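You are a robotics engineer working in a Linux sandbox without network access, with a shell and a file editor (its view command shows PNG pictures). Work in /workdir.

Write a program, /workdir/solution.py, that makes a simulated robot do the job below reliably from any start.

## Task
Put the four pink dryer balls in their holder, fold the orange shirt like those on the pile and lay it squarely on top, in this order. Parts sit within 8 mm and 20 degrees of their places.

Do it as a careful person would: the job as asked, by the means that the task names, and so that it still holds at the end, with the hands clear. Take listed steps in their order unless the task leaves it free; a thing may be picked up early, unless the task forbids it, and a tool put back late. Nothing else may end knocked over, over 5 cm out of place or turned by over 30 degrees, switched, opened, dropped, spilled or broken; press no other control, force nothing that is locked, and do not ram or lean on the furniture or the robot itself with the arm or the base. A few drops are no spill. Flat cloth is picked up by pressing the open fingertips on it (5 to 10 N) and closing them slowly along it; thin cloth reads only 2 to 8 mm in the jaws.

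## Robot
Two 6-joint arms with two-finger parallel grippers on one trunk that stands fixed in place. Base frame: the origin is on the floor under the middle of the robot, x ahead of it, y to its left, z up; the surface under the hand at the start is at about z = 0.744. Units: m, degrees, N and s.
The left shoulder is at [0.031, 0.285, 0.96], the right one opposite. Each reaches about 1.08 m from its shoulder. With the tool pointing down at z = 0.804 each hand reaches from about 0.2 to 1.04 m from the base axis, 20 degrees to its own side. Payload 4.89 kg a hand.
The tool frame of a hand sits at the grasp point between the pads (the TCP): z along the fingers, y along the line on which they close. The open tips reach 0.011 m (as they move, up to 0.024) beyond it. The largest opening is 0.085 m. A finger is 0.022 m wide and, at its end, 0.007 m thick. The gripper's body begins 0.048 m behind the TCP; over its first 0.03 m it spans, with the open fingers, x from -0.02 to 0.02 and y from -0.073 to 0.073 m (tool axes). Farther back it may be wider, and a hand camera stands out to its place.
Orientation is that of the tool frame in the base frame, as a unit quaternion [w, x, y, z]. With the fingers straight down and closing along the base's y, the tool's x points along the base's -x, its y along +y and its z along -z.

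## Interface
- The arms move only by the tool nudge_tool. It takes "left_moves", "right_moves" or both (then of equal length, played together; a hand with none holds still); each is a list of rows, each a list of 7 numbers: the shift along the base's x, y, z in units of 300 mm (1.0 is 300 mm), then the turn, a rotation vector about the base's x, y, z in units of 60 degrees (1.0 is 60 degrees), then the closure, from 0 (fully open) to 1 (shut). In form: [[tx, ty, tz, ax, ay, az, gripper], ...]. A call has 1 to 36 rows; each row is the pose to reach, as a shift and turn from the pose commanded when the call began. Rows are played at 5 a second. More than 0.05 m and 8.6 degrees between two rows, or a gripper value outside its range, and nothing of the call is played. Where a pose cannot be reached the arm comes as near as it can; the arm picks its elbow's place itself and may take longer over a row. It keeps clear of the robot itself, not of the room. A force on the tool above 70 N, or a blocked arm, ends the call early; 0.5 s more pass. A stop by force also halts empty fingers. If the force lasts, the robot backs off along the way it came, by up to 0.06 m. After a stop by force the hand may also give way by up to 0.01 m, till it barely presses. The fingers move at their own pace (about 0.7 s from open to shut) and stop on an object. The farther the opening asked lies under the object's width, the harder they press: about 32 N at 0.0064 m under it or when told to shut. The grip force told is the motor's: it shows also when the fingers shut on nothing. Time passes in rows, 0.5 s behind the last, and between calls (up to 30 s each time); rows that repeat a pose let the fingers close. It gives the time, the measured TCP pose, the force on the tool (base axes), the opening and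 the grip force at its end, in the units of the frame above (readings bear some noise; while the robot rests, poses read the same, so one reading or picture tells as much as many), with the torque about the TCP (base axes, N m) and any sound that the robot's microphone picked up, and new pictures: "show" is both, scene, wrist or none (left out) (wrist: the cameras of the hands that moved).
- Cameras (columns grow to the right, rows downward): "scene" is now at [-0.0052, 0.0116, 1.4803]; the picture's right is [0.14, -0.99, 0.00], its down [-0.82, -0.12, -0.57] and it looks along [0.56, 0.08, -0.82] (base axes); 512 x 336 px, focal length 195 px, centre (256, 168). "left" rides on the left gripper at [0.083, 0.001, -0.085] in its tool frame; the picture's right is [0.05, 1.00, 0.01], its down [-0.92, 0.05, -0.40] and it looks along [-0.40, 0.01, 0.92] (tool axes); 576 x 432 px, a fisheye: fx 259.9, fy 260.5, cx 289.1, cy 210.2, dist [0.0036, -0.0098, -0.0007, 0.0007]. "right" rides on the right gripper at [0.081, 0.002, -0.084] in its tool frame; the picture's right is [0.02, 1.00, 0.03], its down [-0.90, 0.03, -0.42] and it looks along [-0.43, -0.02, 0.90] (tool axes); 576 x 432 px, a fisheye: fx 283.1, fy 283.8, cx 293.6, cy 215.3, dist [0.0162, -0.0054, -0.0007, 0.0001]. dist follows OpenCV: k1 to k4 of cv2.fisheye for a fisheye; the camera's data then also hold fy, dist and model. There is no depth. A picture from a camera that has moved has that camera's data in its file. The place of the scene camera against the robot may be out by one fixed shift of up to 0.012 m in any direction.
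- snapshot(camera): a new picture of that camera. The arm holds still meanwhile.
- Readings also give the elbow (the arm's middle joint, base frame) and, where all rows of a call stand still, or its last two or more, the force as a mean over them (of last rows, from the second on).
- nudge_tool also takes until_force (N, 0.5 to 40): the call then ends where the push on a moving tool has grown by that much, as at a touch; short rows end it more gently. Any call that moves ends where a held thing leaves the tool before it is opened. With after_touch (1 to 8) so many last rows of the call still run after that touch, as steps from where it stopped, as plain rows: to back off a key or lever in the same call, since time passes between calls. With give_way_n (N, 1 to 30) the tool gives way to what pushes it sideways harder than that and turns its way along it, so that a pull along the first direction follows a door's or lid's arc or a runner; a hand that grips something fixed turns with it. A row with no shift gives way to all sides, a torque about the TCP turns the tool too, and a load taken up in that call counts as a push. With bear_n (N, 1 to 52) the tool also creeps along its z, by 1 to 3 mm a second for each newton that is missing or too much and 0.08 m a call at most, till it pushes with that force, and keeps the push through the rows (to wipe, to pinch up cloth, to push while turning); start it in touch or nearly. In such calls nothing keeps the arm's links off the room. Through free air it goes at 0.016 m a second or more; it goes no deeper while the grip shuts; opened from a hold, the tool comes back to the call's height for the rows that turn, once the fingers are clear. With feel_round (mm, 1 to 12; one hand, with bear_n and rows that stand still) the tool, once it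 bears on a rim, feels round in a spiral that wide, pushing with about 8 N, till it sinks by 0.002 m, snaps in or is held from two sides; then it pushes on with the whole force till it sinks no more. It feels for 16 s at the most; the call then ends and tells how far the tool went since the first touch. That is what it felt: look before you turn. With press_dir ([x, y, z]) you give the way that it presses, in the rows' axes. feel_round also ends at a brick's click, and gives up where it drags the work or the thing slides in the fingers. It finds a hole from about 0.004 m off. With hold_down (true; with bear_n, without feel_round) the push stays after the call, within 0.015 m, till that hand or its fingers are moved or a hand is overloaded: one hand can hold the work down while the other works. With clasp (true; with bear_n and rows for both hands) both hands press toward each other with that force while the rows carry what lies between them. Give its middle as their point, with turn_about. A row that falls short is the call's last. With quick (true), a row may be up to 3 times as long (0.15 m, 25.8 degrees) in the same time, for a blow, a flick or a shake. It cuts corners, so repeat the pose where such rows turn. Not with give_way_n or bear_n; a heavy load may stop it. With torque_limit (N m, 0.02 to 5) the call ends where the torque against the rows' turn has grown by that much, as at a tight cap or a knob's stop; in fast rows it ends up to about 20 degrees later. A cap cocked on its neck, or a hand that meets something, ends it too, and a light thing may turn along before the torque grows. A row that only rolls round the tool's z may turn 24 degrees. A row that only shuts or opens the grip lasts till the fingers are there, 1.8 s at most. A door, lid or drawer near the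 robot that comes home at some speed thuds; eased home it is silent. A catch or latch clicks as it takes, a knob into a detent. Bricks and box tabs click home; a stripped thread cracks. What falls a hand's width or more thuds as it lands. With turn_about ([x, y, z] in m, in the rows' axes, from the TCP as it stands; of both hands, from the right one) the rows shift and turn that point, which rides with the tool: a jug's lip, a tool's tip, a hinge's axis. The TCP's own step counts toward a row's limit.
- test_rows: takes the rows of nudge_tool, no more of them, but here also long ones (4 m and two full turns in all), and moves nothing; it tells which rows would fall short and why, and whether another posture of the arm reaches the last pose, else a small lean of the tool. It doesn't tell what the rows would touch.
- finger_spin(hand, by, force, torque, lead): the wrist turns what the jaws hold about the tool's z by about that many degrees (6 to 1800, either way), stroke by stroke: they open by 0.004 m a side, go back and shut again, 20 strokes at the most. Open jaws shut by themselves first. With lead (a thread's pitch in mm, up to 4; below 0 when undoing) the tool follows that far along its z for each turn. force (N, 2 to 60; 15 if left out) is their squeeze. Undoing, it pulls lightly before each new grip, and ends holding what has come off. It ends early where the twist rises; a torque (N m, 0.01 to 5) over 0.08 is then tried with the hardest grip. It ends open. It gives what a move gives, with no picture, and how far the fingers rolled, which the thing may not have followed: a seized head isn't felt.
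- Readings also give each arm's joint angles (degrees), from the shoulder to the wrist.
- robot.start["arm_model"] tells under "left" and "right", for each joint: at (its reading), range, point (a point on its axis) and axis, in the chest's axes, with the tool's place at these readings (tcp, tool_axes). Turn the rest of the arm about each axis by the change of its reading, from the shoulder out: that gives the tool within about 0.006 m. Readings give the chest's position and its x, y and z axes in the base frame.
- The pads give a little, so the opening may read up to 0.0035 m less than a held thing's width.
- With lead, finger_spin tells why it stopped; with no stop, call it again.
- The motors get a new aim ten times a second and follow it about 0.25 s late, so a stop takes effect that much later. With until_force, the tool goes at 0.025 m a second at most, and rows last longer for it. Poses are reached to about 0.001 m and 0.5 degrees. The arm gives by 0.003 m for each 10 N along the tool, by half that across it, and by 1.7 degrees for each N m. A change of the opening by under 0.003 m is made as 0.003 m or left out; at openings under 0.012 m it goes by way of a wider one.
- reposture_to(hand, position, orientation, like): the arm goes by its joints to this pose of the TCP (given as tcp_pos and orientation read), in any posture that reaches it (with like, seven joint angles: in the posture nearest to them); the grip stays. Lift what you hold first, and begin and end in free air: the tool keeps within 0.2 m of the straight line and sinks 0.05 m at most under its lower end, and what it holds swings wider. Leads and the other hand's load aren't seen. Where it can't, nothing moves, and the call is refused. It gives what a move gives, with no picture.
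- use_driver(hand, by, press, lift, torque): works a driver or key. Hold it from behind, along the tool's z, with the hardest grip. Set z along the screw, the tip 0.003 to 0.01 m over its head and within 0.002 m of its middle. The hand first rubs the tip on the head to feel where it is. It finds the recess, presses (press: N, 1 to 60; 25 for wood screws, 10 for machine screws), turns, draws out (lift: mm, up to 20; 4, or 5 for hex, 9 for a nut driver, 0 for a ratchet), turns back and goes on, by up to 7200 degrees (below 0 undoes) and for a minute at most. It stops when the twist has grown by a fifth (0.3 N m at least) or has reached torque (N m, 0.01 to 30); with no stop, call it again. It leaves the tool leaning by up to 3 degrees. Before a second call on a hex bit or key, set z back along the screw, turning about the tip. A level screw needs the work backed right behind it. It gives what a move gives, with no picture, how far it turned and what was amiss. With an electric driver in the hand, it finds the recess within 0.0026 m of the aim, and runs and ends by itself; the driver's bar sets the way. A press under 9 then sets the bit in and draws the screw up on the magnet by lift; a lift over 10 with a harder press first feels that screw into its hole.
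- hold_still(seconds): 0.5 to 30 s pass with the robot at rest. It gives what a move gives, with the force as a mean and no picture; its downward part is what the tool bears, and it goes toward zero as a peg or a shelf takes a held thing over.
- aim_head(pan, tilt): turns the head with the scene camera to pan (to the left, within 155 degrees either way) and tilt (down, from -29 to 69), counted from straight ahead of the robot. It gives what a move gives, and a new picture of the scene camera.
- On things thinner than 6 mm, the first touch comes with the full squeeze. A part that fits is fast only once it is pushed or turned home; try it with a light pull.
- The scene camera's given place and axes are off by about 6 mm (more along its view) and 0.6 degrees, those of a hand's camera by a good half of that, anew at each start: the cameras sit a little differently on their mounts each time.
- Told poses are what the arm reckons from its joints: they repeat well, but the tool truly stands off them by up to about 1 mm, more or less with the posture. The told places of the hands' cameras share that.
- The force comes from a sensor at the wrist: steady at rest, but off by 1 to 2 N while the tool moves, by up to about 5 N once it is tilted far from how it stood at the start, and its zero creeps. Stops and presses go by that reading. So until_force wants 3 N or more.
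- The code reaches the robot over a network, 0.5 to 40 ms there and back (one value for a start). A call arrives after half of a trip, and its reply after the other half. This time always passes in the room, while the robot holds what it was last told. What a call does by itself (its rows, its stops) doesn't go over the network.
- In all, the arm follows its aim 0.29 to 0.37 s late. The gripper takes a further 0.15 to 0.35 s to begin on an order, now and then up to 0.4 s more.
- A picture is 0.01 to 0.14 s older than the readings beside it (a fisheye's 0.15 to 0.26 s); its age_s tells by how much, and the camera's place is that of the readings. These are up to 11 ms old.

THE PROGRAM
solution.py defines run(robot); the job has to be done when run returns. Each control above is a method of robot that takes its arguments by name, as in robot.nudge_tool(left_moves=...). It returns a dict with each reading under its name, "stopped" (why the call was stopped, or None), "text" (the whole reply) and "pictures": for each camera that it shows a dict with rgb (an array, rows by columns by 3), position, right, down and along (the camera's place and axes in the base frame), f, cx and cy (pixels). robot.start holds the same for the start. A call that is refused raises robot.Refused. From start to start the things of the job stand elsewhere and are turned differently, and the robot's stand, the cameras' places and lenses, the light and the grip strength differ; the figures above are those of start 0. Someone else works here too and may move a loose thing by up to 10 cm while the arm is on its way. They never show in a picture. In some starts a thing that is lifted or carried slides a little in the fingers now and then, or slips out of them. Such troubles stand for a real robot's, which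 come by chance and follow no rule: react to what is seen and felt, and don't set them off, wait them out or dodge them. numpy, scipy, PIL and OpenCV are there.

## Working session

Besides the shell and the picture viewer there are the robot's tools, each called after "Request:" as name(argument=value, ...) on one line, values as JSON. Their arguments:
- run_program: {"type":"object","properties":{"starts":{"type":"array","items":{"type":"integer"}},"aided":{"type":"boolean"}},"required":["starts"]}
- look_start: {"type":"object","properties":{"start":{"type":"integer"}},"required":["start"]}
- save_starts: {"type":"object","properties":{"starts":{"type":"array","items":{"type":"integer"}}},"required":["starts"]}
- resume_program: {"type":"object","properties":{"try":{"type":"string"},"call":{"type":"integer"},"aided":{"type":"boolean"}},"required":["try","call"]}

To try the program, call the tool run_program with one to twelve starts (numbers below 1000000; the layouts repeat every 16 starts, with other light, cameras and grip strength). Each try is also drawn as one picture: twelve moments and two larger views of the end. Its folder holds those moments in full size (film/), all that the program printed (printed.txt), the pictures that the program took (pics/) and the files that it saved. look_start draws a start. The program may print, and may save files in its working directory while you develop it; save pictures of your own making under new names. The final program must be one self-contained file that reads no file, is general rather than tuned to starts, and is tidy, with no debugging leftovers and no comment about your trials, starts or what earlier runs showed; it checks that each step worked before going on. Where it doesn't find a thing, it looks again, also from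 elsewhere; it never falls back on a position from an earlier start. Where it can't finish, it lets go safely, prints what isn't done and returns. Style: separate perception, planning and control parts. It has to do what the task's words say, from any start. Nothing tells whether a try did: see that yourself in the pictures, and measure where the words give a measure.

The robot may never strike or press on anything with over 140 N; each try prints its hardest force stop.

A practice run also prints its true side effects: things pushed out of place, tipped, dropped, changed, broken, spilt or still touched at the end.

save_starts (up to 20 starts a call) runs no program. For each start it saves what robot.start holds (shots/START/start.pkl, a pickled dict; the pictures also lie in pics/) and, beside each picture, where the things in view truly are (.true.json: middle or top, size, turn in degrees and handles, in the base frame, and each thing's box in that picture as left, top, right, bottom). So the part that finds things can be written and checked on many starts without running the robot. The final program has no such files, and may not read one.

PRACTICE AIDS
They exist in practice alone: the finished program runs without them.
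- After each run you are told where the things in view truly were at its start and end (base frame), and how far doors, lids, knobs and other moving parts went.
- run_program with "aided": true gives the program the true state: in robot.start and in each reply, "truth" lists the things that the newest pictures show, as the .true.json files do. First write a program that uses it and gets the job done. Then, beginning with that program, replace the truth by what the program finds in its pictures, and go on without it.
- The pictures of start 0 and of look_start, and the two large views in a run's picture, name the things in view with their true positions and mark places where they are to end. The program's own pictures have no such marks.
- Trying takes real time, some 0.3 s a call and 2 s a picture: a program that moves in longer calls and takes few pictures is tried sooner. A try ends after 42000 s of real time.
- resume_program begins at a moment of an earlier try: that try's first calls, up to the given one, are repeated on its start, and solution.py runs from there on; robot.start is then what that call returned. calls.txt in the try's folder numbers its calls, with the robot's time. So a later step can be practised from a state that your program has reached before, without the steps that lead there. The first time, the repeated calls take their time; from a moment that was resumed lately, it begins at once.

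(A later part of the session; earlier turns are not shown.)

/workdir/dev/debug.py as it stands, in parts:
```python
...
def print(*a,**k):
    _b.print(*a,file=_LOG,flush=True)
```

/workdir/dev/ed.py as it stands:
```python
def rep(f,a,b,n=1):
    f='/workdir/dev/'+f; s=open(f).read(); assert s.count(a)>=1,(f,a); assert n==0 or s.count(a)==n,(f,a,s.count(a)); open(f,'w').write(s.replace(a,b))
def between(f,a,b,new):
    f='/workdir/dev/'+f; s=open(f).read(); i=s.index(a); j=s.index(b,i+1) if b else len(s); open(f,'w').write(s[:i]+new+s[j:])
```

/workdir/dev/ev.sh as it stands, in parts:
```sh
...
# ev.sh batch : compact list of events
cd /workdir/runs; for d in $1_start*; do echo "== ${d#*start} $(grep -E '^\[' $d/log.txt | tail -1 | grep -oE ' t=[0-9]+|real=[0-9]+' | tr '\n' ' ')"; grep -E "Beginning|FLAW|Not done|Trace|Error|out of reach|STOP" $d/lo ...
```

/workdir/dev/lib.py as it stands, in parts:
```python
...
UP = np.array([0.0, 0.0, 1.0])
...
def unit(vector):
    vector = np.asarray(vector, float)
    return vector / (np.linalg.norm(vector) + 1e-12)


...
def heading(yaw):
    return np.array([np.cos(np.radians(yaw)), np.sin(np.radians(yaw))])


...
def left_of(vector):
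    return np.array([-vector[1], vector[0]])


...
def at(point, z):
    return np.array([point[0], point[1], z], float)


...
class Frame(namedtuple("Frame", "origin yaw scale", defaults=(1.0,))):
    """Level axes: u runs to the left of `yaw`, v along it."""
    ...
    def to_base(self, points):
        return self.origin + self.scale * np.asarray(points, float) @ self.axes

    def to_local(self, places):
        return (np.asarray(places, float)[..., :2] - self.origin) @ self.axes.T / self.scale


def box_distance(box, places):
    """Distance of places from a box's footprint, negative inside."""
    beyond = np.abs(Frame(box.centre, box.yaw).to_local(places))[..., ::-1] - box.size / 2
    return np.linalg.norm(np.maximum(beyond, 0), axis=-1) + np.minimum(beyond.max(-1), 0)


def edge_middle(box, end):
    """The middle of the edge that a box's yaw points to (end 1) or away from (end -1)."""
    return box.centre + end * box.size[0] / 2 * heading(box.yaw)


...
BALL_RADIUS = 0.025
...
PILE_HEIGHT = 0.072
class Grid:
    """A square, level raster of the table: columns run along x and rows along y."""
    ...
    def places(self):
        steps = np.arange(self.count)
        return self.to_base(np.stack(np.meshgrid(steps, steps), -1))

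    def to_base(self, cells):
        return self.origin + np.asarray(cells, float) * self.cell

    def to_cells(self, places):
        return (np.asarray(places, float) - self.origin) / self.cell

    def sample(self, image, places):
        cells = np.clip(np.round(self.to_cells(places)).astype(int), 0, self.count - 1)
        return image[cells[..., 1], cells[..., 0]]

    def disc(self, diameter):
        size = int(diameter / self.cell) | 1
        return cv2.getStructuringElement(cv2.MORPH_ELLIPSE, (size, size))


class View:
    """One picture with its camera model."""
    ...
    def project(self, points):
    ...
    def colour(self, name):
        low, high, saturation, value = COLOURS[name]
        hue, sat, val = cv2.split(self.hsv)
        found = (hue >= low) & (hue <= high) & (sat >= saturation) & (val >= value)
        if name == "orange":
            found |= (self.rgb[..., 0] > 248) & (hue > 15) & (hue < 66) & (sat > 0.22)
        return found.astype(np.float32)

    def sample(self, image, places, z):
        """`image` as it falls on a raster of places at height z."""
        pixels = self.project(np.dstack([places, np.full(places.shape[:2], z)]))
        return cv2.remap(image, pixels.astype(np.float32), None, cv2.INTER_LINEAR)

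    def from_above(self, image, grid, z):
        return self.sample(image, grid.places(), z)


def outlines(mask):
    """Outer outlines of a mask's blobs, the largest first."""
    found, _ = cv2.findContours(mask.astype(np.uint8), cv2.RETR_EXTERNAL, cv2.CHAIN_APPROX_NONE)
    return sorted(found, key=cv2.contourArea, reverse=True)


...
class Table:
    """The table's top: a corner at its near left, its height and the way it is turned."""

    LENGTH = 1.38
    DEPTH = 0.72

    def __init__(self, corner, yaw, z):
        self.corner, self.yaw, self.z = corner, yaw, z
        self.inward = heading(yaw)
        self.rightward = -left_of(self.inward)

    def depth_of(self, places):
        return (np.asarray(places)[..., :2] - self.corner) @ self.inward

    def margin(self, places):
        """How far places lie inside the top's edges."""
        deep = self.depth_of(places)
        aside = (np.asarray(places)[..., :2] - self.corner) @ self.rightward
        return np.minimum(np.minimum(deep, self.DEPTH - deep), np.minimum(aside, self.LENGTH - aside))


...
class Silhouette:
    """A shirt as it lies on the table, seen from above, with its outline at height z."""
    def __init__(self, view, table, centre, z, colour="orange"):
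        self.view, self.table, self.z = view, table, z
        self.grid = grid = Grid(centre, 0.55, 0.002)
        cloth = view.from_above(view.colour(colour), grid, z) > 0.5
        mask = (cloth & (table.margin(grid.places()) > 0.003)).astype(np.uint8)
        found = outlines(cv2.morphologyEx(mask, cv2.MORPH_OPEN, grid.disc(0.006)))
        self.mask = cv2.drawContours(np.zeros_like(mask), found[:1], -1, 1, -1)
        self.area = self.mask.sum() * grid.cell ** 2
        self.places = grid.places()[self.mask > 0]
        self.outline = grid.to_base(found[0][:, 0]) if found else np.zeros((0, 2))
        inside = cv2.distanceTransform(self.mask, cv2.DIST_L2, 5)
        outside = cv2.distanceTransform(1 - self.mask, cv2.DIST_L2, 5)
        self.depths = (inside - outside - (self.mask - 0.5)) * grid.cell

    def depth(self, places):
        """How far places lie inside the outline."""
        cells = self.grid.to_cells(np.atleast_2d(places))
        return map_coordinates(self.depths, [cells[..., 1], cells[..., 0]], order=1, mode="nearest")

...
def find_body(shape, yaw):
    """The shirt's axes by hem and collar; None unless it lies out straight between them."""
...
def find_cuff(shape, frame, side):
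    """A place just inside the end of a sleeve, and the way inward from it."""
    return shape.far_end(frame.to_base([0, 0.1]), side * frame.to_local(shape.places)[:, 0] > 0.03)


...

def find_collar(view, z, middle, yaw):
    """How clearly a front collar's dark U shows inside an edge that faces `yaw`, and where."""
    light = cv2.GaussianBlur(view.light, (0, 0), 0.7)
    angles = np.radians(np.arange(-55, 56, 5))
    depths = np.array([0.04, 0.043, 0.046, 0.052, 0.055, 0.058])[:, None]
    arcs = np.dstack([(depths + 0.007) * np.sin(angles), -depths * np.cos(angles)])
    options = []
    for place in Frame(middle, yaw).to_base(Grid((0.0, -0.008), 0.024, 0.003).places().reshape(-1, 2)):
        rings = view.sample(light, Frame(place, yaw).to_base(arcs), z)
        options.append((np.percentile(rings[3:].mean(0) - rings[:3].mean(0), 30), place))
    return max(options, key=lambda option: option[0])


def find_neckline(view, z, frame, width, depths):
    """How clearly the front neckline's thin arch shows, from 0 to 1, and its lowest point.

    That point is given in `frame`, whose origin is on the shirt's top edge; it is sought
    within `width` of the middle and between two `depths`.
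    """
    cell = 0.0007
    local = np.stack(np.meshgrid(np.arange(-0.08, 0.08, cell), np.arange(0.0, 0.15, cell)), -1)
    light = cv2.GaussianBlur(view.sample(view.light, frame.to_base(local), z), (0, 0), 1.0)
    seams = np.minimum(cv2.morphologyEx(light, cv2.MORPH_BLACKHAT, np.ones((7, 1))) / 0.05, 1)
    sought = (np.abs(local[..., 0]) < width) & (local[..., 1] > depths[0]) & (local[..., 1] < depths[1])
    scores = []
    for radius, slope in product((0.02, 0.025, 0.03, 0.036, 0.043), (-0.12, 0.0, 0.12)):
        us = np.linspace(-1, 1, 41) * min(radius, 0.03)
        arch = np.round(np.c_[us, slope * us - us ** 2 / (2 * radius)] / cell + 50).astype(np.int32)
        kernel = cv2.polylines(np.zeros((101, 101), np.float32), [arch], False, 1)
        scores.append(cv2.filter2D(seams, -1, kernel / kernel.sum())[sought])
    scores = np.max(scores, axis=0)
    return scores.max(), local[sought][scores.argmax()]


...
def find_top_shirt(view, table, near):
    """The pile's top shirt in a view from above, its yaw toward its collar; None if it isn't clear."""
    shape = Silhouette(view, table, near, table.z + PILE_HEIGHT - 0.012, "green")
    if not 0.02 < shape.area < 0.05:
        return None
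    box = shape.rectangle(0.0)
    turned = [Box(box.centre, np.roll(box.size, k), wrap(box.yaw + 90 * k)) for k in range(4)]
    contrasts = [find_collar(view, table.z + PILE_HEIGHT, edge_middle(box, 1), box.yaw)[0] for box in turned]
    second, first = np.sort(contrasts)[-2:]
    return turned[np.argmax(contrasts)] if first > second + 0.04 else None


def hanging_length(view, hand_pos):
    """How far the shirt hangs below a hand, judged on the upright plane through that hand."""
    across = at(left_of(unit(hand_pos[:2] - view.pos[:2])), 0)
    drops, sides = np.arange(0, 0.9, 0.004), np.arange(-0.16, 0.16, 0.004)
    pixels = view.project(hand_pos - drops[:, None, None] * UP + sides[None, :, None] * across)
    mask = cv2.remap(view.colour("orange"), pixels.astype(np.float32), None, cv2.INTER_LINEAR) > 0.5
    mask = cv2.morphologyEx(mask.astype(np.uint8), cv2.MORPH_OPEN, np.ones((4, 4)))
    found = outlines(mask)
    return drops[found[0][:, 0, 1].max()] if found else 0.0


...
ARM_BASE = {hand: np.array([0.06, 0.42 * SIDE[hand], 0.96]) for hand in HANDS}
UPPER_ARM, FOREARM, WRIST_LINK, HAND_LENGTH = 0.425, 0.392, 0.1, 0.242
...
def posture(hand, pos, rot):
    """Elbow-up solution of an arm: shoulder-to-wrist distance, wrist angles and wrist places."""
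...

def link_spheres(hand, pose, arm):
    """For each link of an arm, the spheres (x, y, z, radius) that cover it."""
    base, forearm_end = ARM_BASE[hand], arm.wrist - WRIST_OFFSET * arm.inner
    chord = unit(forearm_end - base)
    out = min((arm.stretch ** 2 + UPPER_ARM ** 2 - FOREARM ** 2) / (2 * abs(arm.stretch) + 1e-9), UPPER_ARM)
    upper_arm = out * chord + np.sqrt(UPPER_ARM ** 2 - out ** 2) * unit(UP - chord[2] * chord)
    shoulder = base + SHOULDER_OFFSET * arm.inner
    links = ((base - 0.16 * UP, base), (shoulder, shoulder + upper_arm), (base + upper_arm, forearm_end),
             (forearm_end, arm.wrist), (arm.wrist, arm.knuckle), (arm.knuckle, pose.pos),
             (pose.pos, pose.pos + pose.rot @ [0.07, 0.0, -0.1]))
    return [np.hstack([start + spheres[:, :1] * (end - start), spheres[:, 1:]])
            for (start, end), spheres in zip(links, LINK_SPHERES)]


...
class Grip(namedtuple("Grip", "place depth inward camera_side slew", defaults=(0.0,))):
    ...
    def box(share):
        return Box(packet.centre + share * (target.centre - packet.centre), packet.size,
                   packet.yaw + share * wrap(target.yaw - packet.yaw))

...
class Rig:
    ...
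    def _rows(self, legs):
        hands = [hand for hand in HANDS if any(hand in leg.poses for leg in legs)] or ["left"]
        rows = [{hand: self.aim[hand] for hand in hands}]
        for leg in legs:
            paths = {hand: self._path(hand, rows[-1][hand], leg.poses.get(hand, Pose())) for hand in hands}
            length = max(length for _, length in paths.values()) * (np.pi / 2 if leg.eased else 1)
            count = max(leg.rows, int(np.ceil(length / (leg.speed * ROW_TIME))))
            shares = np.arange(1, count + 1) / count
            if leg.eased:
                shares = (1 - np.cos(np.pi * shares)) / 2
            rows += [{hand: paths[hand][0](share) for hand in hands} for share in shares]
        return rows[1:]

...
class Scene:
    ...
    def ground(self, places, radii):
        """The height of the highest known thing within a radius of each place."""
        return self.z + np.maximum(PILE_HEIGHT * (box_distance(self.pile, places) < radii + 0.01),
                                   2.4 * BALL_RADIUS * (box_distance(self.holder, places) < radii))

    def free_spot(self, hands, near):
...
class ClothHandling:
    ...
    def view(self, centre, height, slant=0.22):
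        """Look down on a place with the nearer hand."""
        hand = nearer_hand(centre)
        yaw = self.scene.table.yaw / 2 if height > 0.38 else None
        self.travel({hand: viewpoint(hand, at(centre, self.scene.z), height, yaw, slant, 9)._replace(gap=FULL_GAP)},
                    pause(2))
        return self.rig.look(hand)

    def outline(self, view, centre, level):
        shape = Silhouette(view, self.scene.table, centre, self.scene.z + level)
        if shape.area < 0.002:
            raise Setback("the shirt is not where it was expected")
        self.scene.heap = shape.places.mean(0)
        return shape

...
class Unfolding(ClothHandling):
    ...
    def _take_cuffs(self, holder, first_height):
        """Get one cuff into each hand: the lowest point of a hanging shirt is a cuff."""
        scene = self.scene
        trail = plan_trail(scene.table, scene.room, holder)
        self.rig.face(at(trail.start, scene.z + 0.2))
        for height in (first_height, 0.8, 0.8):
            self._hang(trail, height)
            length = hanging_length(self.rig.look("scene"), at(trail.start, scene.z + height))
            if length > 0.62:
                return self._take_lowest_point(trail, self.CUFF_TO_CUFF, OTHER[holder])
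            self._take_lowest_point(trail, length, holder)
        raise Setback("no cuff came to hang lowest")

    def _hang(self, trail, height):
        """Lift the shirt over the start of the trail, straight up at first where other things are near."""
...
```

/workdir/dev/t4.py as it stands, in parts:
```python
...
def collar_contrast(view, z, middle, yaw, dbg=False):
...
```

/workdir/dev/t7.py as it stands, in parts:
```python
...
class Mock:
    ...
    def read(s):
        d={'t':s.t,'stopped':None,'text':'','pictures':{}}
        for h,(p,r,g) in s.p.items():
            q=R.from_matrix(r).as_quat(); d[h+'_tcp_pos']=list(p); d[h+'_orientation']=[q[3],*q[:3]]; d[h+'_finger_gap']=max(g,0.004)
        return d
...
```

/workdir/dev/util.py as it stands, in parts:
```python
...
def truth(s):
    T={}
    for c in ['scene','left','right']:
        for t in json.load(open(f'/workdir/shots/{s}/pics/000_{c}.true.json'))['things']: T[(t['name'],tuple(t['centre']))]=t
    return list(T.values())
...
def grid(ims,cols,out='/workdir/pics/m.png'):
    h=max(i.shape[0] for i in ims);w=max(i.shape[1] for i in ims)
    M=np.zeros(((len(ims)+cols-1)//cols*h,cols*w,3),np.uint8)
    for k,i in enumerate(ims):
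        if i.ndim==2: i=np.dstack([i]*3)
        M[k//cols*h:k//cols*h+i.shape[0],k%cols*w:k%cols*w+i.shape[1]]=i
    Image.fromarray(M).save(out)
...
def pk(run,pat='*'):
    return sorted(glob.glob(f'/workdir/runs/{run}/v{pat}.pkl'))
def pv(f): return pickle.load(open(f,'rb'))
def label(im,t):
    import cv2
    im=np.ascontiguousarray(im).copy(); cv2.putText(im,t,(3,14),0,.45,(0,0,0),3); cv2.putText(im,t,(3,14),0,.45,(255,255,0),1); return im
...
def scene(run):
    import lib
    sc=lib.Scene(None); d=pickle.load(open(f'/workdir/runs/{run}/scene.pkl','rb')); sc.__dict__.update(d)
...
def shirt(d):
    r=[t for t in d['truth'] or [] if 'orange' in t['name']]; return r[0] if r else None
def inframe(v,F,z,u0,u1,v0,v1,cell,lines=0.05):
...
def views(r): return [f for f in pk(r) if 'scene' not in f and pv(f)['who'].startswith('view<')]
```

View /workdir/pics/m.png

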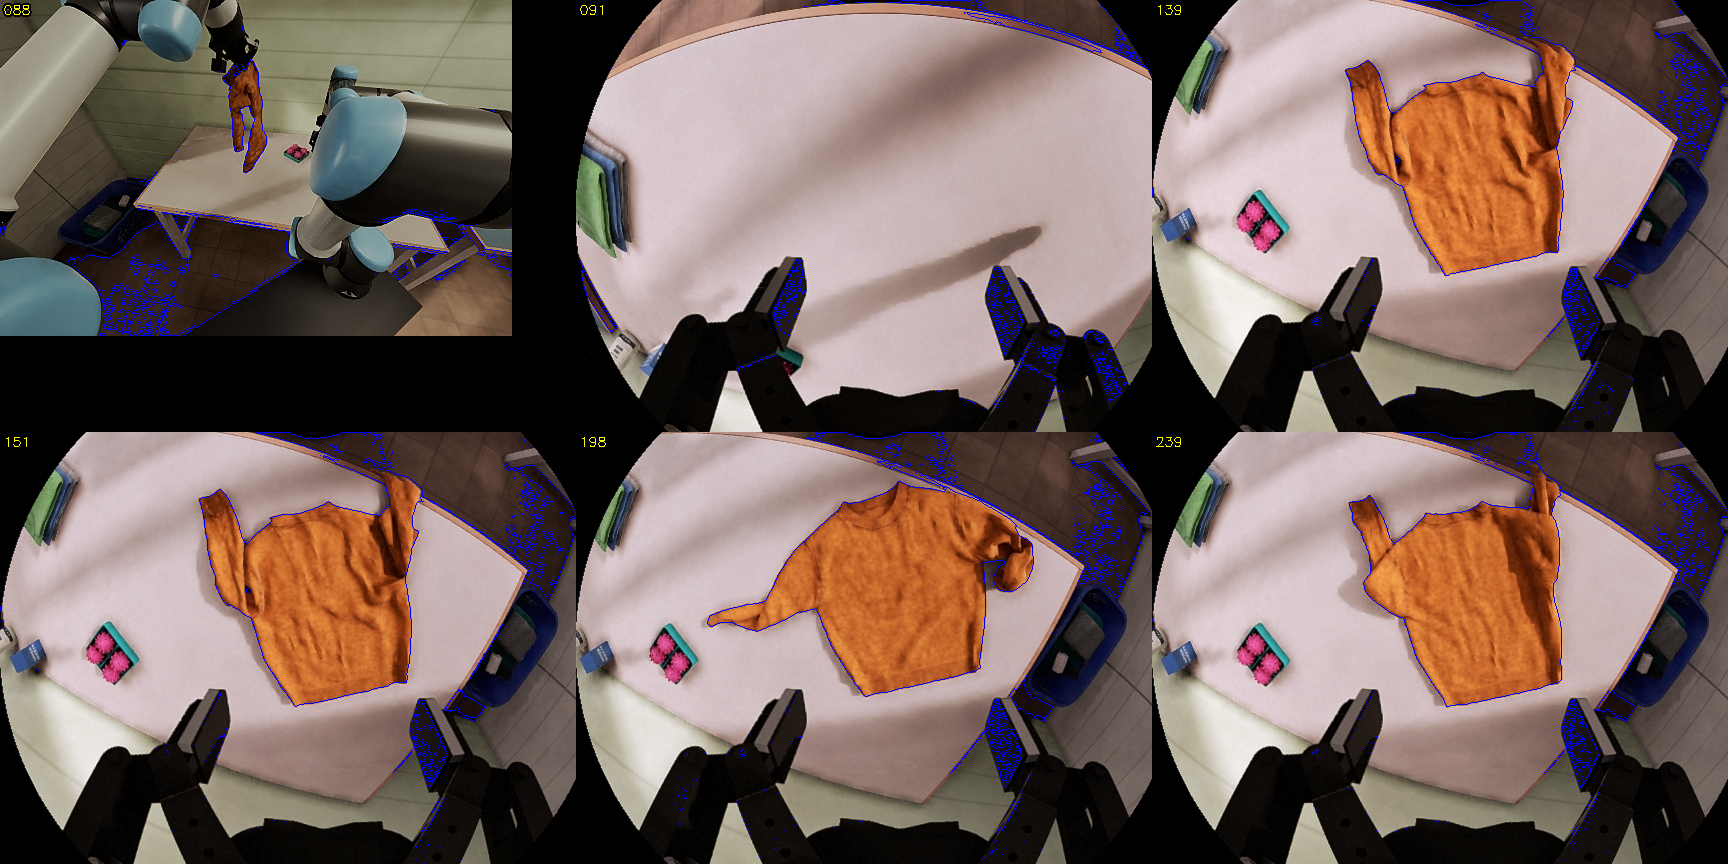

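```bash
cd /workdir/dev; python3 - <<'E'
from util import *; from lib import *
ims=[]; r='024_start97'; sc=scene(r); T=sc.table; print(T.corner,T.yaw,T.z)
for n,p in (('139',(.543,-.107)),('151',(.546,-.102)),('208',(.545,-.107)),('239',(.543,-.106))):
    f=pk(r,n+'*')[0]; v=View(pv(f)['pic']); F=Frame(np.array([.6,-.1]),0)
    im,px=inframe(v,F,sc.z+.004,-.15,.15,-.15,.15,.0007,0)
    S=Silhouette(v,T,(.72,-.21),sc.z+.004); fr=find_body(S,0); c,y=find_cuff(S,fr,1); print(c,y,T.margin(c))
    cv2.polylines(im,[px(F.to_local(S.outline))],True,(0,255,0),1)
    cv2.polylines(im,[px(F.to_local([T.corner,T.corner+T.rightward]))],False,(0,0,255),1)
    d=left_of(heading(y)); cv2.polylines(im,[px(F.to_local([p-.02*d,p+.02*d]))],False,(0,255,255),2)
    ims.append(label(im,n))
grid(ims,4)
E
ls ../runs/024_start97/film | head -20; sed -n '/^\[267/,$p' ../runs/024_start97/log.txt | grep -v "^\[.*view<\|Silhouette" | sed -E 's/ real=[0-9]+//; s/ dt=[0-9.]+//; s/<fold_and_stack//g' | grep -E "pinch<_swing|>|Beginning" | cut -c1-170; grep -E "^\[(140|141|152|153|209|210|240|241)\]" ../runs/024_start97/log.txt | cut -c1-200
```

```text
[0.78653567 0.21086683] -38.5 0.7361197217336864
[ 0.5485988  -0.09962874] 47.513656942330876 0.007076698536093566
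[ 0.54640491 -0.10239264] 41.57567545123806 0.00708030428440703
[ 0.54429474 -0.10723158] 12.702194836906557 0.008441178685736517
[ 0.54152866 -0.1083949 ] 20.177990473038548 0.007000613438750067
00_0s.png
01_35s.png
02_84s.png
03_152s.png
04_222s.png
05_327s.png
06_474s.png
07_560s.png
08_626s.png
09_762s.png
10_920s.png
11_953s.png
   > find_body ((0.759,-0.210),-2.562,0.992)
   > sleeve_turned_under True
   > sleeve_turned_under True
[273] pinch<_swing_out<_spread_sleeves rows=20q t=686.5 l:[0.545,-0.104,0.761] F[-0.6,-0.2,0.7] g0.0 r:[0.534,-0.36,0.763] F[-0.2,0.3,3.4] g3.6 
[274] pinch<_swing_out<_spread_sleeves rows=14 t=690.8 l:[0.545,-0.104,0.761] F[-0.4,0.1,1.2] g0.0 
Beginning again with the shirt: the shirt is not in the fingers.
   > plan_fold_frame ((0.756,-0.212),-0.500,1.000)
   > find_body ((0.759,-0.203),-2.923,0.989)
   > sleeve_turned_under True
   > sleeve_turned_under True
[285] pinch<_swing_out<_spread_sleeves rows=18q t=733.9 l:[0.542,-0.109,0.762] F[-0.9,0.2,1.0] g0.0 r:[0.533,-0.35,0.763] F[-1.0,0.1,3.4] g4.4 
[286] pinch<_swing_out<_spread_sleeves rows=14 t=738.0 l:[0.542,-0.109,0.761] F[-0.5,-0.8,2.6] g0.0 
Beginning again with the shirt: the shirt is not in the fingers.
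   > plan_fold_frame ((0.756,-0.212),-0.500,1.000)
   > hanging_length 0.464
   > hanging_length 0.896
   > plan_cuff_frame ((0.572,-0.219),-24.500,1.000)
   > find_body ((0.757,-0.208),-2.152,0.996)
   > sleeve_turned_under False
   > sleeve_turned_under True
[318] pinch<_swing_out<_spread_sleeves rows=18q t=839.5 l:[0.546,-0.104,0.761] F[-0.5,-0.3,0.4] g0.0 r:[0.53,-0.337,0.763] F[-0.4,0.1,3.2] g3.6 
[319] pinch<_swing_out<_spread_sleeves rows=14 t=843.8 l:[0.546,-0.104,0.761] F[0.7,-0.2,1.4] g0.0 
Beginning again with the shirt: the shirt is not in the fingers.
   > plan_fold_frame ((0.756,-0.212),-0.500,1.000)
   > find_body ((0.758,-0.202),-2.868,0.995)
   > sleeve_turned_under True
   > sleeve_turned_under True
[330] pinch<_swing_out<_spread_sleeves rows=18q t=895.9 l:[0.542,-0.108,0.762] F[-0.1,-0.3,0.9] g0.0 r:[0.531,-0.329,0.763] F[-1.1,0.0,2.7] g3.9 
[331] pinch<_swing_out<_spread_sleeves rows=14 t=900.2 l:[0.542,-0.108,0.761] F[0.1,1.3,0.9] g0.0 
Beginning again with the shirt: the shirt is not in the fingers.
   > plan_fold_frame ((0.756,-0.212),-0.500,1.000)
   > hanging_length 0.444
   > hanging_length 0.680
   > plan_cuff_frame ((0.572,-0.219),-24.500,1.000)
[140] pinch<_swing_out<_spread_sleeves rows=18q dt=6.0 t=245.1 real=1846 l:[0.543,-0.107,0.761] F[0.3,-0.4,0.4] g0.0 r:[0.527,-0.355,0.763] F[0.5,1.3,4.9] g3.6 
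[141] pinch<_swing_out<_spread_sleeves rows=14 dt=4.3 t=249.4 real=1906 l:[0.543,-0.106,0.761] F[-0.1,-0.5,1.5] g0.0 
[152] pinch<_swing_out<_spread_sleeves rows=18q dt=10.2 t=297.3 real=2305 l:[0.546,-0.102,0.761] F[-0.6,0.0,0.4] g0.0 r:[0.526,-0.348,0.763] F[0.0,0.4,4.9] g3.9 
[153] pinch<_swing_out<_spread_sleeves rows=14 dt=4.1 t=301.4 real=2357 l:[0.547,-0.102,0.761] F[-0.1,-0.8,1.7] g0.0 
[209] pinch<_swing_out<_spread_sleeves rows=18q dt=6.2 t=487.0 real=3990 l:[0.545,-0.107,0.763] F[-0.3,0.6,3.4] g0.0 r:[0.528,-0.327,0.763] F[-0.8,1.1,3.4] g4.4 
[210] pinch<_swing_out<_spread_sleeves rows=14 dt=4.3 t=491.3 real=4041 l:[0.545,-0.107,0.763] F[-0.2,2.3,8.1] g2.9 
[240] pinch<_swing_out<_spread_sleeves rows=18q dt=10.1 t=586.9 real=4884 l:[0.543,-0.106,0.762] F[-0.6,0.0,1.3] g0.0 r:[0.531,-0.352,0.763] F[0.2,-1.0,3.8] g4.4 
[241] pinch<_swing_out<_spread_sleeves rows=14 dt=4.1 t=591.0 real=4930 l:[0.543,-0.106,0.762] F[-0.3,0.8,0.3] g0.0 
```

View /workdir/pics/m.png

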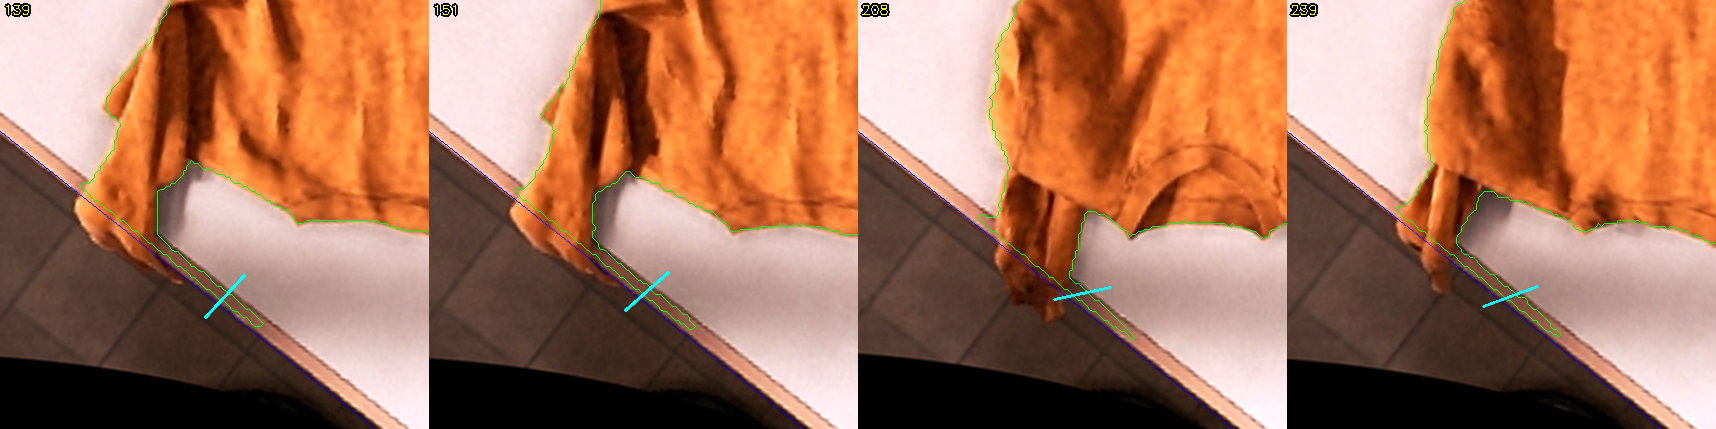

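```bash
cd /workdir/dev; cat > t23.py <<'E'
import sys,os,glob; from util import *; from lib import *
from multiprocessing import Pool
def one(r):
    r=os.path.basename(r)
    try: sc=scene(r)
    except Exception: return
    out=[]
    for f in views(r):
        d=pv(f); t=shirt(d)
        if not t or 'pile' in d['who']: continue
        v=View(d['pic']); S=Silhouette(v,sc.table,t['centre'][:2],sc.z+.004)
        if S.area<.06: continue
        H=v.from_above(v.hsv,S.grid,sc.z+.002); R=v.from_above(v.rgb[...,0],S.grid,sc.z+.002)
        inn=(S.depths>.006); m=sc.table.margin(S.grid.places())
        a=H[inn&(R<=248)]; dk=a[a[:,2]<.3]
        strip=H[(m>-.002)&(m<.012)&(S.depths<-.02)&(S.depths>-.3)&(H[...,0]<48)&(H[...,2]>.07)]
        out.append((*np.percentile(a[:,1],[.5,5,50]),np.percentile(dk[:,1],2) if len(dk)>20 else 1,np.percentile(a[:,2],.5),np.mean(R[inn]>248),np.percentile(strip[:,1],99) if len(strip)>20 else 0))
    if out:
        o=np.array(out); return r,o[:,:5].min(0).round(2),o[:,5:].max(0).round(2)
with Pool(4) as p:
    for x in p.map(one,sorted(glob.glob('/workdir/runs/01[0-5]_start*')+glob.glob('/workdir/runs/024_*'))):
        if x: print(*x)
E
nproc; python3 t23.py
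```

```text
2
011_start0 [0.55 0.6  0.64 0.75 0.31] [0.06 0.37]
011_start1 [0.58 0.65 0.74 0.47 0.19] [0.19 0.56]
011_start11 [0.69 0.75 0.8  0.8  0.23] [0.   0.41]
011_start12 [0.62 0.68 0.72 0.92 0.34] [0.43 0.51]
011_start14 [0.65 0.69 0.74 0.62 0.22] [0.   0.49]
011_start2 [0.72 0.75 0.79 0.74 0.32] [0.01 0.57]
011_start3 [0.48 0.58 0.69 0.75 0.19] [0.02 0.76]
011_start4 [0.56 0.62 0.71 0.78 0.15] [0.34 0.52]
011_start5 [0.64 0.73 0.88 0.92 0.17] [0.23 0.59]
011_start6 [0.44 0.54 0.64 0.73 0.19] [0.   0.73]
011_start8 [0.73 0.78 0.84 0.81 0.08] [0.   0.52]
011_start9 [0.66 0.73 0.76 0.88 0.34] [0.  0.3]
012_start16 [0.68 0.72 0.79 0.78 0.11] [0.   0.65]
012_start17 [0.59 0.63 0.7  0.66 0.18] [0.   0.36]
012_start20 [0.5  0.56 0.66 0.65 0.11] [0.   0.49]
012_start21 [0.64 0.71 0.8  0.58 0.11] [0.   0.49]
012_start22 [0.59 0.68 0.81 0.44 0.1 ] [0.   0.63]
012_start23 [0.46 0.51 0.58 0.47 0.08] [0.   0.55]
012_start24 [0.58 0.61 0.68 0.56 0.09] [0.  0.4]
012_start26 [0.5  0.65 0.8  0.47 0.09] [0.   0.71]
012_start27 [0.56 0.65 0.73 0.46 0.12] [0.01 0.43]
012_start28 [0.49 0.55 0.68 0.51 0.11] [0.36 0.39]
012_start29 [0.58 0.64 0.72 0.55 0.08] [0.   0.32]
012_start31 [0.69 0.76 0.81 0.82 0.28] [0.   0.62]
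014_start32 [0.5  0.59 0.69 0.45 0.08] [0.   0.36]
014_start33 [0.58 0.66 0.73 0.64 0.29] [0.   0.46]
014_start34 [0.53 0.61 0.76 0.51 0.15] [0.16 0.77]
014_start35 [0.5  0.62 0.7  0.46 0.08] [0.   0.28]
014_start36 [0.57 0.63 0.72 0.61 0.17] [0.   0.34]
014_start37 [0.51 0.64 0.7  0.45 0.09] [0.   0.75]
014_start38 [0.55 0.61 0.7  0.51 0.27] [0.   0.29]
014_start39 [0.49 0.58 0.65 0.45 0.13] [0.   0.43]
014_start41 [0.53 0.69 0.77 0.5  0.09] [0.   0.66]
014_start44 [0.51 0.57 0.66 0.6  0.11] [0.   0.41]
014_start46 [0.57 0.64 0.7  0.6  0.12] [0.   0.48]
014_start47 [0.43 0.51 0.65 0.42 0.18] [0.1 0.5]
015_start48 [0.59 0.63 0.71 0.53 0.15] [0.   0.64]
015_start49 [0.58 0.66 0.73 0.63 0.16] [0.   0.42]
015_start51 [0.55 0.61 0.7  0.56 0.11] [0.   0.52]
015_start52 [0.46 0.6  0.7  0.44 0.12] [0.   0.85]
015_start54 [0.49 0.6  0.7  0.45 0.09] [0.  0.4]
015_start55 [0.68 0.76 0.85 0.74 0.12] [0.   0.49]
015_start56 [0.47 0.59 0.74 0.6  0.14] [0.   0.81]
015_start58 [0.52 0.6  0.69 0.52 0.09] [0.   0.76]
015_start60 [0.57 0.61 0.69 0.54 0.12] [0.14 0.56]
015_start61 [0.71 0.77 0.84 0.82 0.15] [0.   0.37]
015_start63 [0.22 0.45 0.71 0.43 0.08] [0.25 0.79]
015_start65 [0.64 0.72 0.8  0.66 0.22] [0.   0.49]
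024_start64 [0.35 0.58 0.71 0.45 0.14] [0.24 0.4 ]
024_start67 [0.62 0.68 0.74 0.62 0.08] [0.   0.79]
024_start68 [0.56 0.63 0.73 0.55 0.12] [0.09 0.6 ]
024_start70 [0.5  0.67 0.75 0.4  0.08] [0.02 0.47]
024_start71 [0.61 0.75 0.82 0.52 0.08] [0.   0.88]
024_start72 [0.53 0.59 0.66 0.54 0.1 ] [0.   0.43]
024_start76 [0.54 0.6  0.69 0.7  0.14] [0.  0.5]
024_start77 [0.61 0.69 0.78 0.59 0.16] [0.   0.65]
024_start79 [0.5  0.54 0.61 0.49 0.11] [0.   0.28]
024_start81 [0.51 0.57 0.68 0.64 0.12] [0.   0.52]
024_start97 [0.51 0.63 0.73 0.49 0.09] [0.02 0.72]
```

```bash
cd /workdir/dev; ls ../runs/024_start64/film; python3 - <<'E'
from util import *; from lib import *
r='024_start64'; sc=scene(r); T=sc.table; print(T.corner,T.yaw,T.z)
print(T.depth_of([.834,.126]),T.depth_of([.94,.271]))
d=pv(pk(r,'143*')[0]); 
ims=[pv(pk(r,'002*')[0])['pic']['rgb'],d['pic']['rgb']]
import glob
for f in sorted(glob.glob('../runs/024_start64/film/*'))[4:6]: ims.append(np.array(Image.open(f).convert('RGB')))
grid(ims,2)
for t in truth(0): print(t['name'],t['centre'],t.get('size'))
E
grep -n "^13[5-8] \|^ *13[5-8]" ../runs/024_start64/calls.txt | cut -c1-300
```

```text
00_0s.png
01_32s.png
02_55s.png
03_95s.png
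04_115s.png
05_168s.png
06_222s.png
07_307s.png
08_366s.png
09_485s.png
10_575s.png
11_675s.png
[0.22863729 0.59808928] 4.0 0.7443197217336864
0.5709567893563893 0.6868132673768289
ball holder [0.684, -0.283, 0.757] [0.12, 0.12, 0.025]
dryer ball [0.582, -0.088, 0.768] [0.049, 0.049, 0.048]
dryer ball [0.403, -0.247, 0.768] [0.049, 0.049, 0.048]
dryer ball [0.496, 0.024, 0.768] [0.049, 0.049, 0.048]
dryer ball [0.658, -0.06, 0.768] [0.049, 0.049, 0.048]
orange toddler shirt [0.428, 0.218, 0.768] None
folded toddler shirt [0.486, -0.468, 0.804] None
folded toddler shirt [0.491, -0.464, 0.78] None
folded toddler shirt [0.482, -0.465, 0.756] None
135:135 278.9 s nudge_tool
136:136 285.5 s nudge_tool
137:137 287.6 s nudge_tool
138:138 288.8 s nudge_tool
```

View /workdir/pics/m.png

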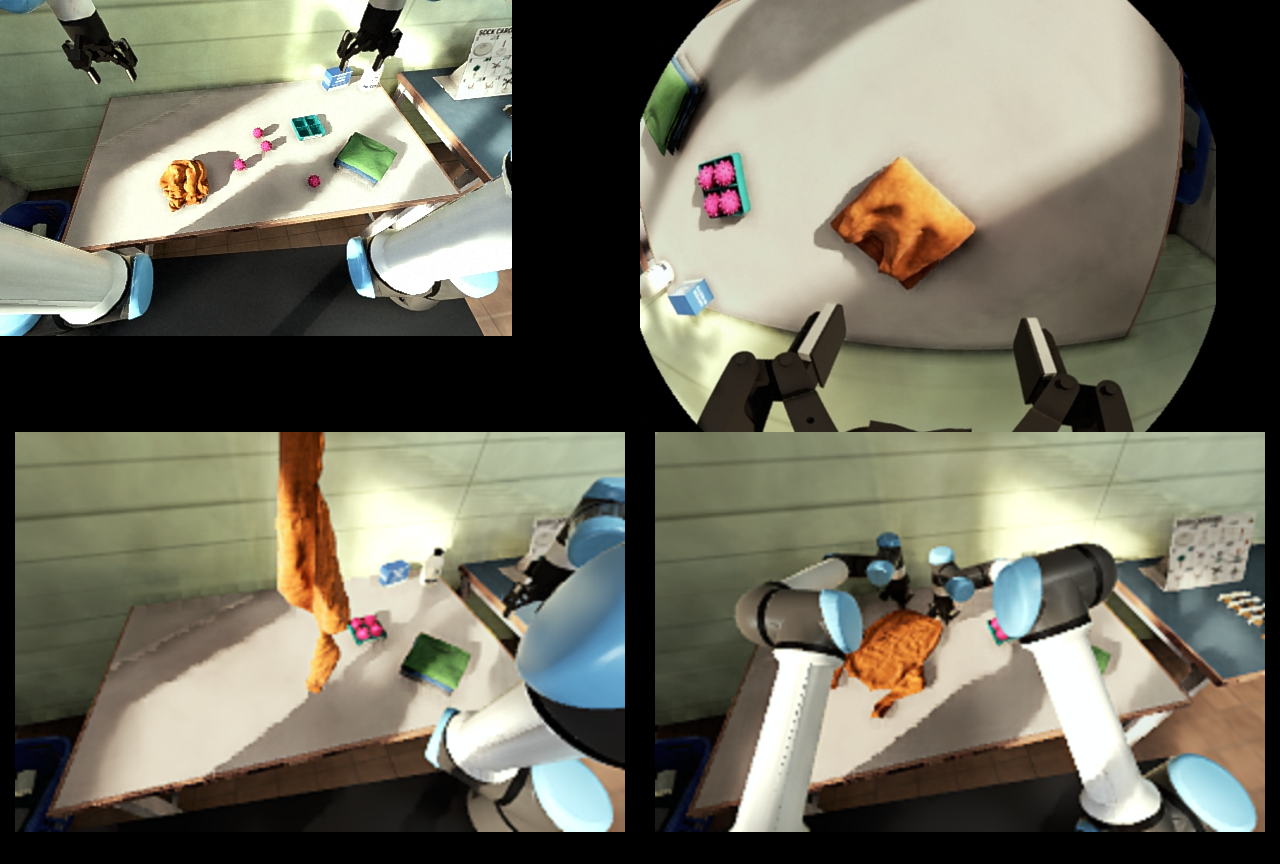

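```bash
cd /workdir/dev; cat t7.py; cat ed.py; grep -l "leant on" ../runs/0*/log.txt | head -20; grep -h "leant on" ../runs/01[1-5]*/log.txt | cut -c1-200 | head
```

```text
"kinematic dry run over the layouts, with the pictures of one good try moved along"
import sys,time,os; from util import *; import lib; from lib import *; from lay import layouts
from scipy.spatial.transform import Rotation as R
A='012_start29'; ref=scene(A); fs=[f for f in pk(A) if int(os.path.basename(f)[1:4])>73]
def rec(key,i=0): return pv([f for f in fs if key in pv(f)['who']][i])['pic']
PIC={k:rec(*k) for k in [('_find_shirt',0),('_grab_heap',0),('_take_lowest',0),('_take_lowest',1),('silhouette<_lay_by_cuffs',0),('_flat',0),('_flat',1),('view<run',0),('silhouette<run',0),('silhouette<run',1),('packet',0)]}
def frames(sc):
    t=plan_trail(sc.table,sc.room,'left'); return dict(trail=Frame(t.start,yaw_of(t.end-t.start)),cuff=plan_cuff_frame(sc.table,sc.room),fold=plan_fold_frame(sc.table,sc.room))
RF=frames(ref); v=View(PIC['_find_shirt',0]); RF['heap']=Frame(Silhouette(v,ref.table,v.pos[:2],ref.z).places.mean(0),0)
v=View(PIC['packet',0]); b=Silhouette(v,ref.table,v.pos[:2],ref.z+.014).rectangle(RF['fold'].yaw); RF['box']=Frame(b.centre,b.yaw)
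def moved(key,name,dz=0):
    p=dict(PIC[key]); a,b=RF[name],NF[name]; T=turn(UP,b.yaw-a.yaw)
    p['position']=T@(np.array(p['position'])-at(a.origin,ref.z))+at(b.origin,sc.z+dz)
    for k in('right','down','along'): p[k]=T@p[k]
    return p
def who():
    fr=sys._getframe(2); w=[]
    while fr: w.append(fr.f_code.co_name); fr=fr.f_back
    return [x for x in w if x not in('_play','move','travel','look','<listcomp>')]
class Mock:
    def __init__(s): s.p={h:[np.array([.45,.5*SIDE[h],1.1]),tool_axes(0),.085] for h in HANDS}; s.t=0; s.start=s.read(); s.n={}
    def read(s):
        d={'t':s.t,'stopped':None,'text':'','pictures':{}}
        for h,(p,r,g) in s.p.items():
            q=R.from_matrix(r).as_quat(); d[h+'_tcp_pos']=list(p); d[h+'_orientation']=[q[3],*q[:3]]; d[h+'_finger_gap']=max(g,0.004)
        return d
    def nudge_tool(s,**k):
        p0={h:list(v) for h,v in s.p.items()}; hs=[h for h in HANDS if h+'_moves' in k]; n=len(k[hs[0]+'_moves']); worst={}
        for i in range(n):
            for h in hs:
                row=k[h+'_moves'][i]; s.p[h]=[p0[h][0]+0.3*np.array(row[:3]),R.from_rotvec(60*np.array(row[3:6]),degrees=True).as_matrix()@p0[h][1],(1-row[6])*.085]
                e=strain(h,Pose(*s.p[h]),sc.ground)
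                if e>max(.012,worst.get(h,(0,))[0]): worst[h]=(round(float(e),3),i,n,s.p[h][0].round(2).tolist(),np.round(posture(h,*s.p[h][:2])[:4],2).tolist())
            e=clash(*(arm_spheres(h,Pose(*s.p[h])) for h in HANDS))
            if e>max(.01,worst.get('X',(0,))[0]): worst['X']=(round(float(e),3),i,n)
        if worst: print('    ','<'.join(who()[:2]),worst)
        s.t+=n*.2+.5; return s.read()
    def count(s,k): s.n[k]=s.n.get(k,-1)+1; return s.n[k]
    def snapshot(s,camera):
        w=who(); NF['heap']=Frame(sc.heap,0)
        if '_find_shirt' in w: p=moved(('_find_shirt',0),'heap')
        elif '_grab_heap' in w: p=moved(('_grab_heap',0),'heap')
        elif '_take_lowest_point' in w: p=moved(('_take_lowest',min(s.count('low'),1)),'trail')
        elif '_flat_shirt' in w: p=moved(('_flat',int('_spread_sleeves' in w)),'fold')
        elif 'silhouette' in w: p=moved(('silhouette<_lay_by_cuffs',0),'cuff') if '_lay_by_cuffs' in w else moved(('silhouette<run',min(s.count('st'),1)),'fold')
        elif 'packet' in w: p=moved(('packet',0),'box',NF['dz'])
        else: p=moved(('view<run',0),'fold')
        return {'pictures':{camera:p}}
    def aim_head(s,**k): d=s.read(); d['pictures']={'scene':PIC['_find_shirt',0]}; return d
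_pk=ClothHandling.packet
def packet(self,near,level=0.): NF['box']=Frame(near.centre,near.yaw); NF['dz']=level; return _pk(self,near,level)
ClothHandling.packet=packet
lib.find_top_shirt=lambda *a:sc.pile; lib.hanging_length=lambda *a:.45 if m.count('hang')==0 else .7
lib.fold_flaw=lib.stack_flaw=lambda *a:None; lib.shows_front=lambda *a:m.count('fr')==0; lib.sleeve_turned_under=lambda *a:m.count('un')<2; lib.PATIENCE=1
for s,sc in layouts().items():
    if sys.argv[1:] and str(s) not in sys.argv[1:]: continue
    sc.pile=sc.pile._replace(yaw=sc.pile.yaw+3.5); sc.heap=np.array([t for t in truth(s) if 'orange' in t['name']][0]['centre'][:2])
    NF=frames(sc); m=Mock(); rig=sc.rig=Rig(m); t0=time.time(); print(s)
    try: fold_and_stack(rig,sc)
    except Stuck as e: print('   STUCK',e)
def rep(f,a,b,n=1):
    f='/workdir/dev/'+f; s=open(f).read(); assert s.count(a)>=1,(f,a); assert n==0 or s.count(a)==n,(f,a,s.count(a)); open(f,'w').write(s.replace(a,b))
def between(f,a,b,new):
    f='/workdir/dev/'+f; s=open(f).read(); i=s.index(a); j=s.index(b,i+1) if b else len(s); open(f,'w').write(s[:i]+new+s[j:])
../runs/024_start64/log.txt
```

```bash
cd /workdir/dev; cat > e1.py <<'E'
from ed import *
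rep('src/40_job.py','''        """The height of the highest known thing within a radius of each place."""
        return self.z + np.maximum(PILE_HEIGHT * (box_distance(self.pile, places) < radii + 0.01),
                                   2.4 * BALL_RADIUS * (box_distance(self.holder, places) < radii))
''','''        """The height of the highest known thing within a radius of each place; a wall backs the table."""
        return self.z + np.max([PILE_HEIGHT * (box_distance(self.pile, places) < radii + 0.01),
                                2.4 * BALL_RADIUS * (box_distance(self.holder, places) < radii),
                                1.0 * (self.table.depth_of(places) + radii > self.table.DEPTH)], axis=0)
''')
rep('src/20_plan.py','''def link_spheres(hand, pose, arm):''','''def within_reach(hand, pose):
    """The pose, drawn level toward the shoulder if the arm is too short for it."""
    for _ in range(6):
        arm = posture(hand, pose.pos, pose.rot)
        excess = arm.stretch + 0.01 - UPPER_ARM - FOREARM
        if excess < 0.001:
            break
        pose = pose._replace(pos=pose.pos + excess * at(unit((ARM_BASE[hand] - arm.wrist)[:2]), 0))
    return pose


def link_spheres(hand, pose, arm):''')
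rep('src/30_control.py','''            rows += [{hand: paths[hand][0](share) for hand in hands} for share in shares]''',
'''            rows += [{hand: within_reach(hand, paths[hand][0](share)) for hand in hands} for share in shares]''')
between('src/12_percept_shirt.py','def find_collar(','def find_neckline(','''def collar_contrast(view, z, middle, yaw):
    """How clearly the rim of a front collar's dark U shows inside an edge that faces `yaw`."""
    light = cv2.GaussianBlur(view.light, (0, 0), 0.7)
    angles = np.radians(np.arange(-55, 56, 5))
    depths = np.array([0.034, 0.043, 0.052, 0.061])[:, None]
    arcs = np.dstack([(depths + 0.007) * np.sin(angles), -depths * np.cos(angles)])
    contrasts = []
    for place in Frame(middle, yaw).to_base(Grid((0.0, -0.017), 0.015, 0.003).places().reshape(-1, 2)):
        inside, rim, outside = np.diff(view.sample(light, Frame(place, yaw).to_base(arcs), z), axis=0)
        contrasts.append(np.percentile(rim - (inside + outside) / 2, 30))
    return max(contrasts)


''')
rep('src/12_percept_shirt.py','find_collar(view, table.z + PILE_HEIGHT, edge_middle(box, 1), box.yaw)[0]','collar_contrast(view, table.z + PILE_HEIGHT, edge_middle(box, 1), box.yaw)')
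rep('src/10_percept.py','''        if name == "orange":
            found |=''','''        if name == "orange":
            found &= sat >= np.interp(val, (0.3, 0.5), (0.56, saturation))
            found |=''')
rep('src/12_percept_shirt.py','''        cloth = view.from_above(view.colour(colour), grid, z) > 0.5
        mask = (cloth & (table.margin(grid.places()) > 0.003)).astype(np.uint8)
        found = outlines(cv2.morphologyEx(mask, cv2.MORPH_OPEN, grid.disc(0.006)))
''','''        margin = table.margin(grid.places())
        mask = ((view.from_above(view.colour(colour), grid, z) > 0.5) & (margin > 0.003)).astype(np.uint8)
        fine, coarse = (cv2.morphologyEx(mask, cv2.MORPH_OPEN, grid.disc(size)) for size in (0.006, 0.018))
        found = outlines(np.where(margin > table.WOODEN_RIM, fine, coarse))
''')
rep('src/10_percept.py','''    DEPTH = 0.72
''','''    DEPTH = 0.72
    WOODEN_RIM = 0.018
''')
between('src/12_percept_shirt.py','def hanging_length(',None,'''def hanging_length(view, hand_pos, table_z):
    """How far the shirt hangs below a hand, judged on the upright plane through that hand."""
    across = at(left_of(unit(hand_pos[:2] - view.pos[:2])), 0)
    drops, sides = np.arange(0, hand_pos[2] - table_z, 0.004), np.arange(-0.16, 0.16, 0.004)
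    pixels = view.project(hand_pos - drops[:, None, None] * UP + sides[None, :, None] * across)
    mask = cv2.remap(view.colour("orange"), pixels.astype(np.float32), None, cv2.INTER_LINEAR) > 0.5
    mask = cv2.morphologyEx(mask.astype(np.uint8), cv2.MORPH_OPEN, np.ones((4, 4)))
    blobs = (drops[outline[:, 0, 1]] for outline in outlines(mask))
    return next((blob.max() for blob in blobs if blob.min() < 0.4), 0.0)


''')
rep('src/45_shirt.py','at(trail.start, scene.z + height))\n            if length','at(trail.start, scene.z + height), scene.z)\n            if length')
E
cp lib.py lib_old.py; python3 e1.py; python3 build.py
cat > t24.py <<'E'
"old against new perception"
import sys,os,glob,re; from util import *; from lib import *; import lib_old as O
from multiprocessing import Pool
def one(r):
    r=os.path.basename(r)
    try: sc=scene(r)
    except Exception: return []
    out=[]; log=open(f'/workdir/runs/{r}/log.txt').read()
    for f in pk(r):
        d=pv(f); t=shirt(d); n=int(os.path.basename(f)[1:4])
        if 'scene' in f:
            if d['who'].startswith('_take_cuffs'):
                m=re.search(r'\[%d\] _hang.*'%(n-1),log)
                if not m: continue
                P=max([np.array(eval(x)) for x in re.findall(r'[lr]:(\[.*?\])',m[0])],key=lambda p:p[2])
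                a,b=O.hanging_length(O.View(d['pic']),P),hanging_length(View(d['pic']),P,sc.z)
                if abs(min(a,P[2]-sc.z)-b)>.02: print(r,n,'hang',a,b)
            continue
        if not t or 'look_at_pile' in d['who'] or not re.search('view<|_take_lowest|_grab',d['who']) or 'overview' in d['who']: continue
        v=View(d['pic']); S=Silhouette(v,sc.table,t['centre'][:2],sc.z+.004); A=O.Silhouette(O.View(d['pic']),sc.table,t['centre'][:2],sc.z+.004)
        if not len(A.outline): continue
        e=np.abs(S.depth(A.outline)).max() if len(S.outline) else 1
        if e>.006:
            im=v.from_above(v.rgb,S.grid,sc.z+.004)
            for X,c in((A,(0,0,255)),(S,(0,255,0))):
                if len(X.outline): cv2.polylines(im,[S.grid.to_cells(X.outline).round().astype(np.int32)],True,c,1)
            w=A.outline[np.abs(S.depth(A.outline)).argmax()]
            im=cv2.getRectSubPix(im,(100,100),tuple(map(float,S.grid.to_cells(w))))
            out.append((e,label(cv2.resize(im,None,fx=2,fy=2),f'{r[1:3]}s{r[9:]} {n} {e:.3f}')))
    return out
with Pool(2) as p: L=sum(p.map(one,sorted(glob.glob('/workdir/runs/01[0-5]_start*')+glob.glob('/workdir/runs/024_*'))),[])
L.sort(key=lambda x:-x[0]); print(len(L)); pickle.dump(L,open('/tmp/L.pkl','wb')); grid([x[1] for x in L[:54]],9)
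E
time python3 t24.py
```

```text
024_start97 88 hang 0.896 0.4
132
real	0m48.115s
user	1m19.282s
sys	0m11.217s
```

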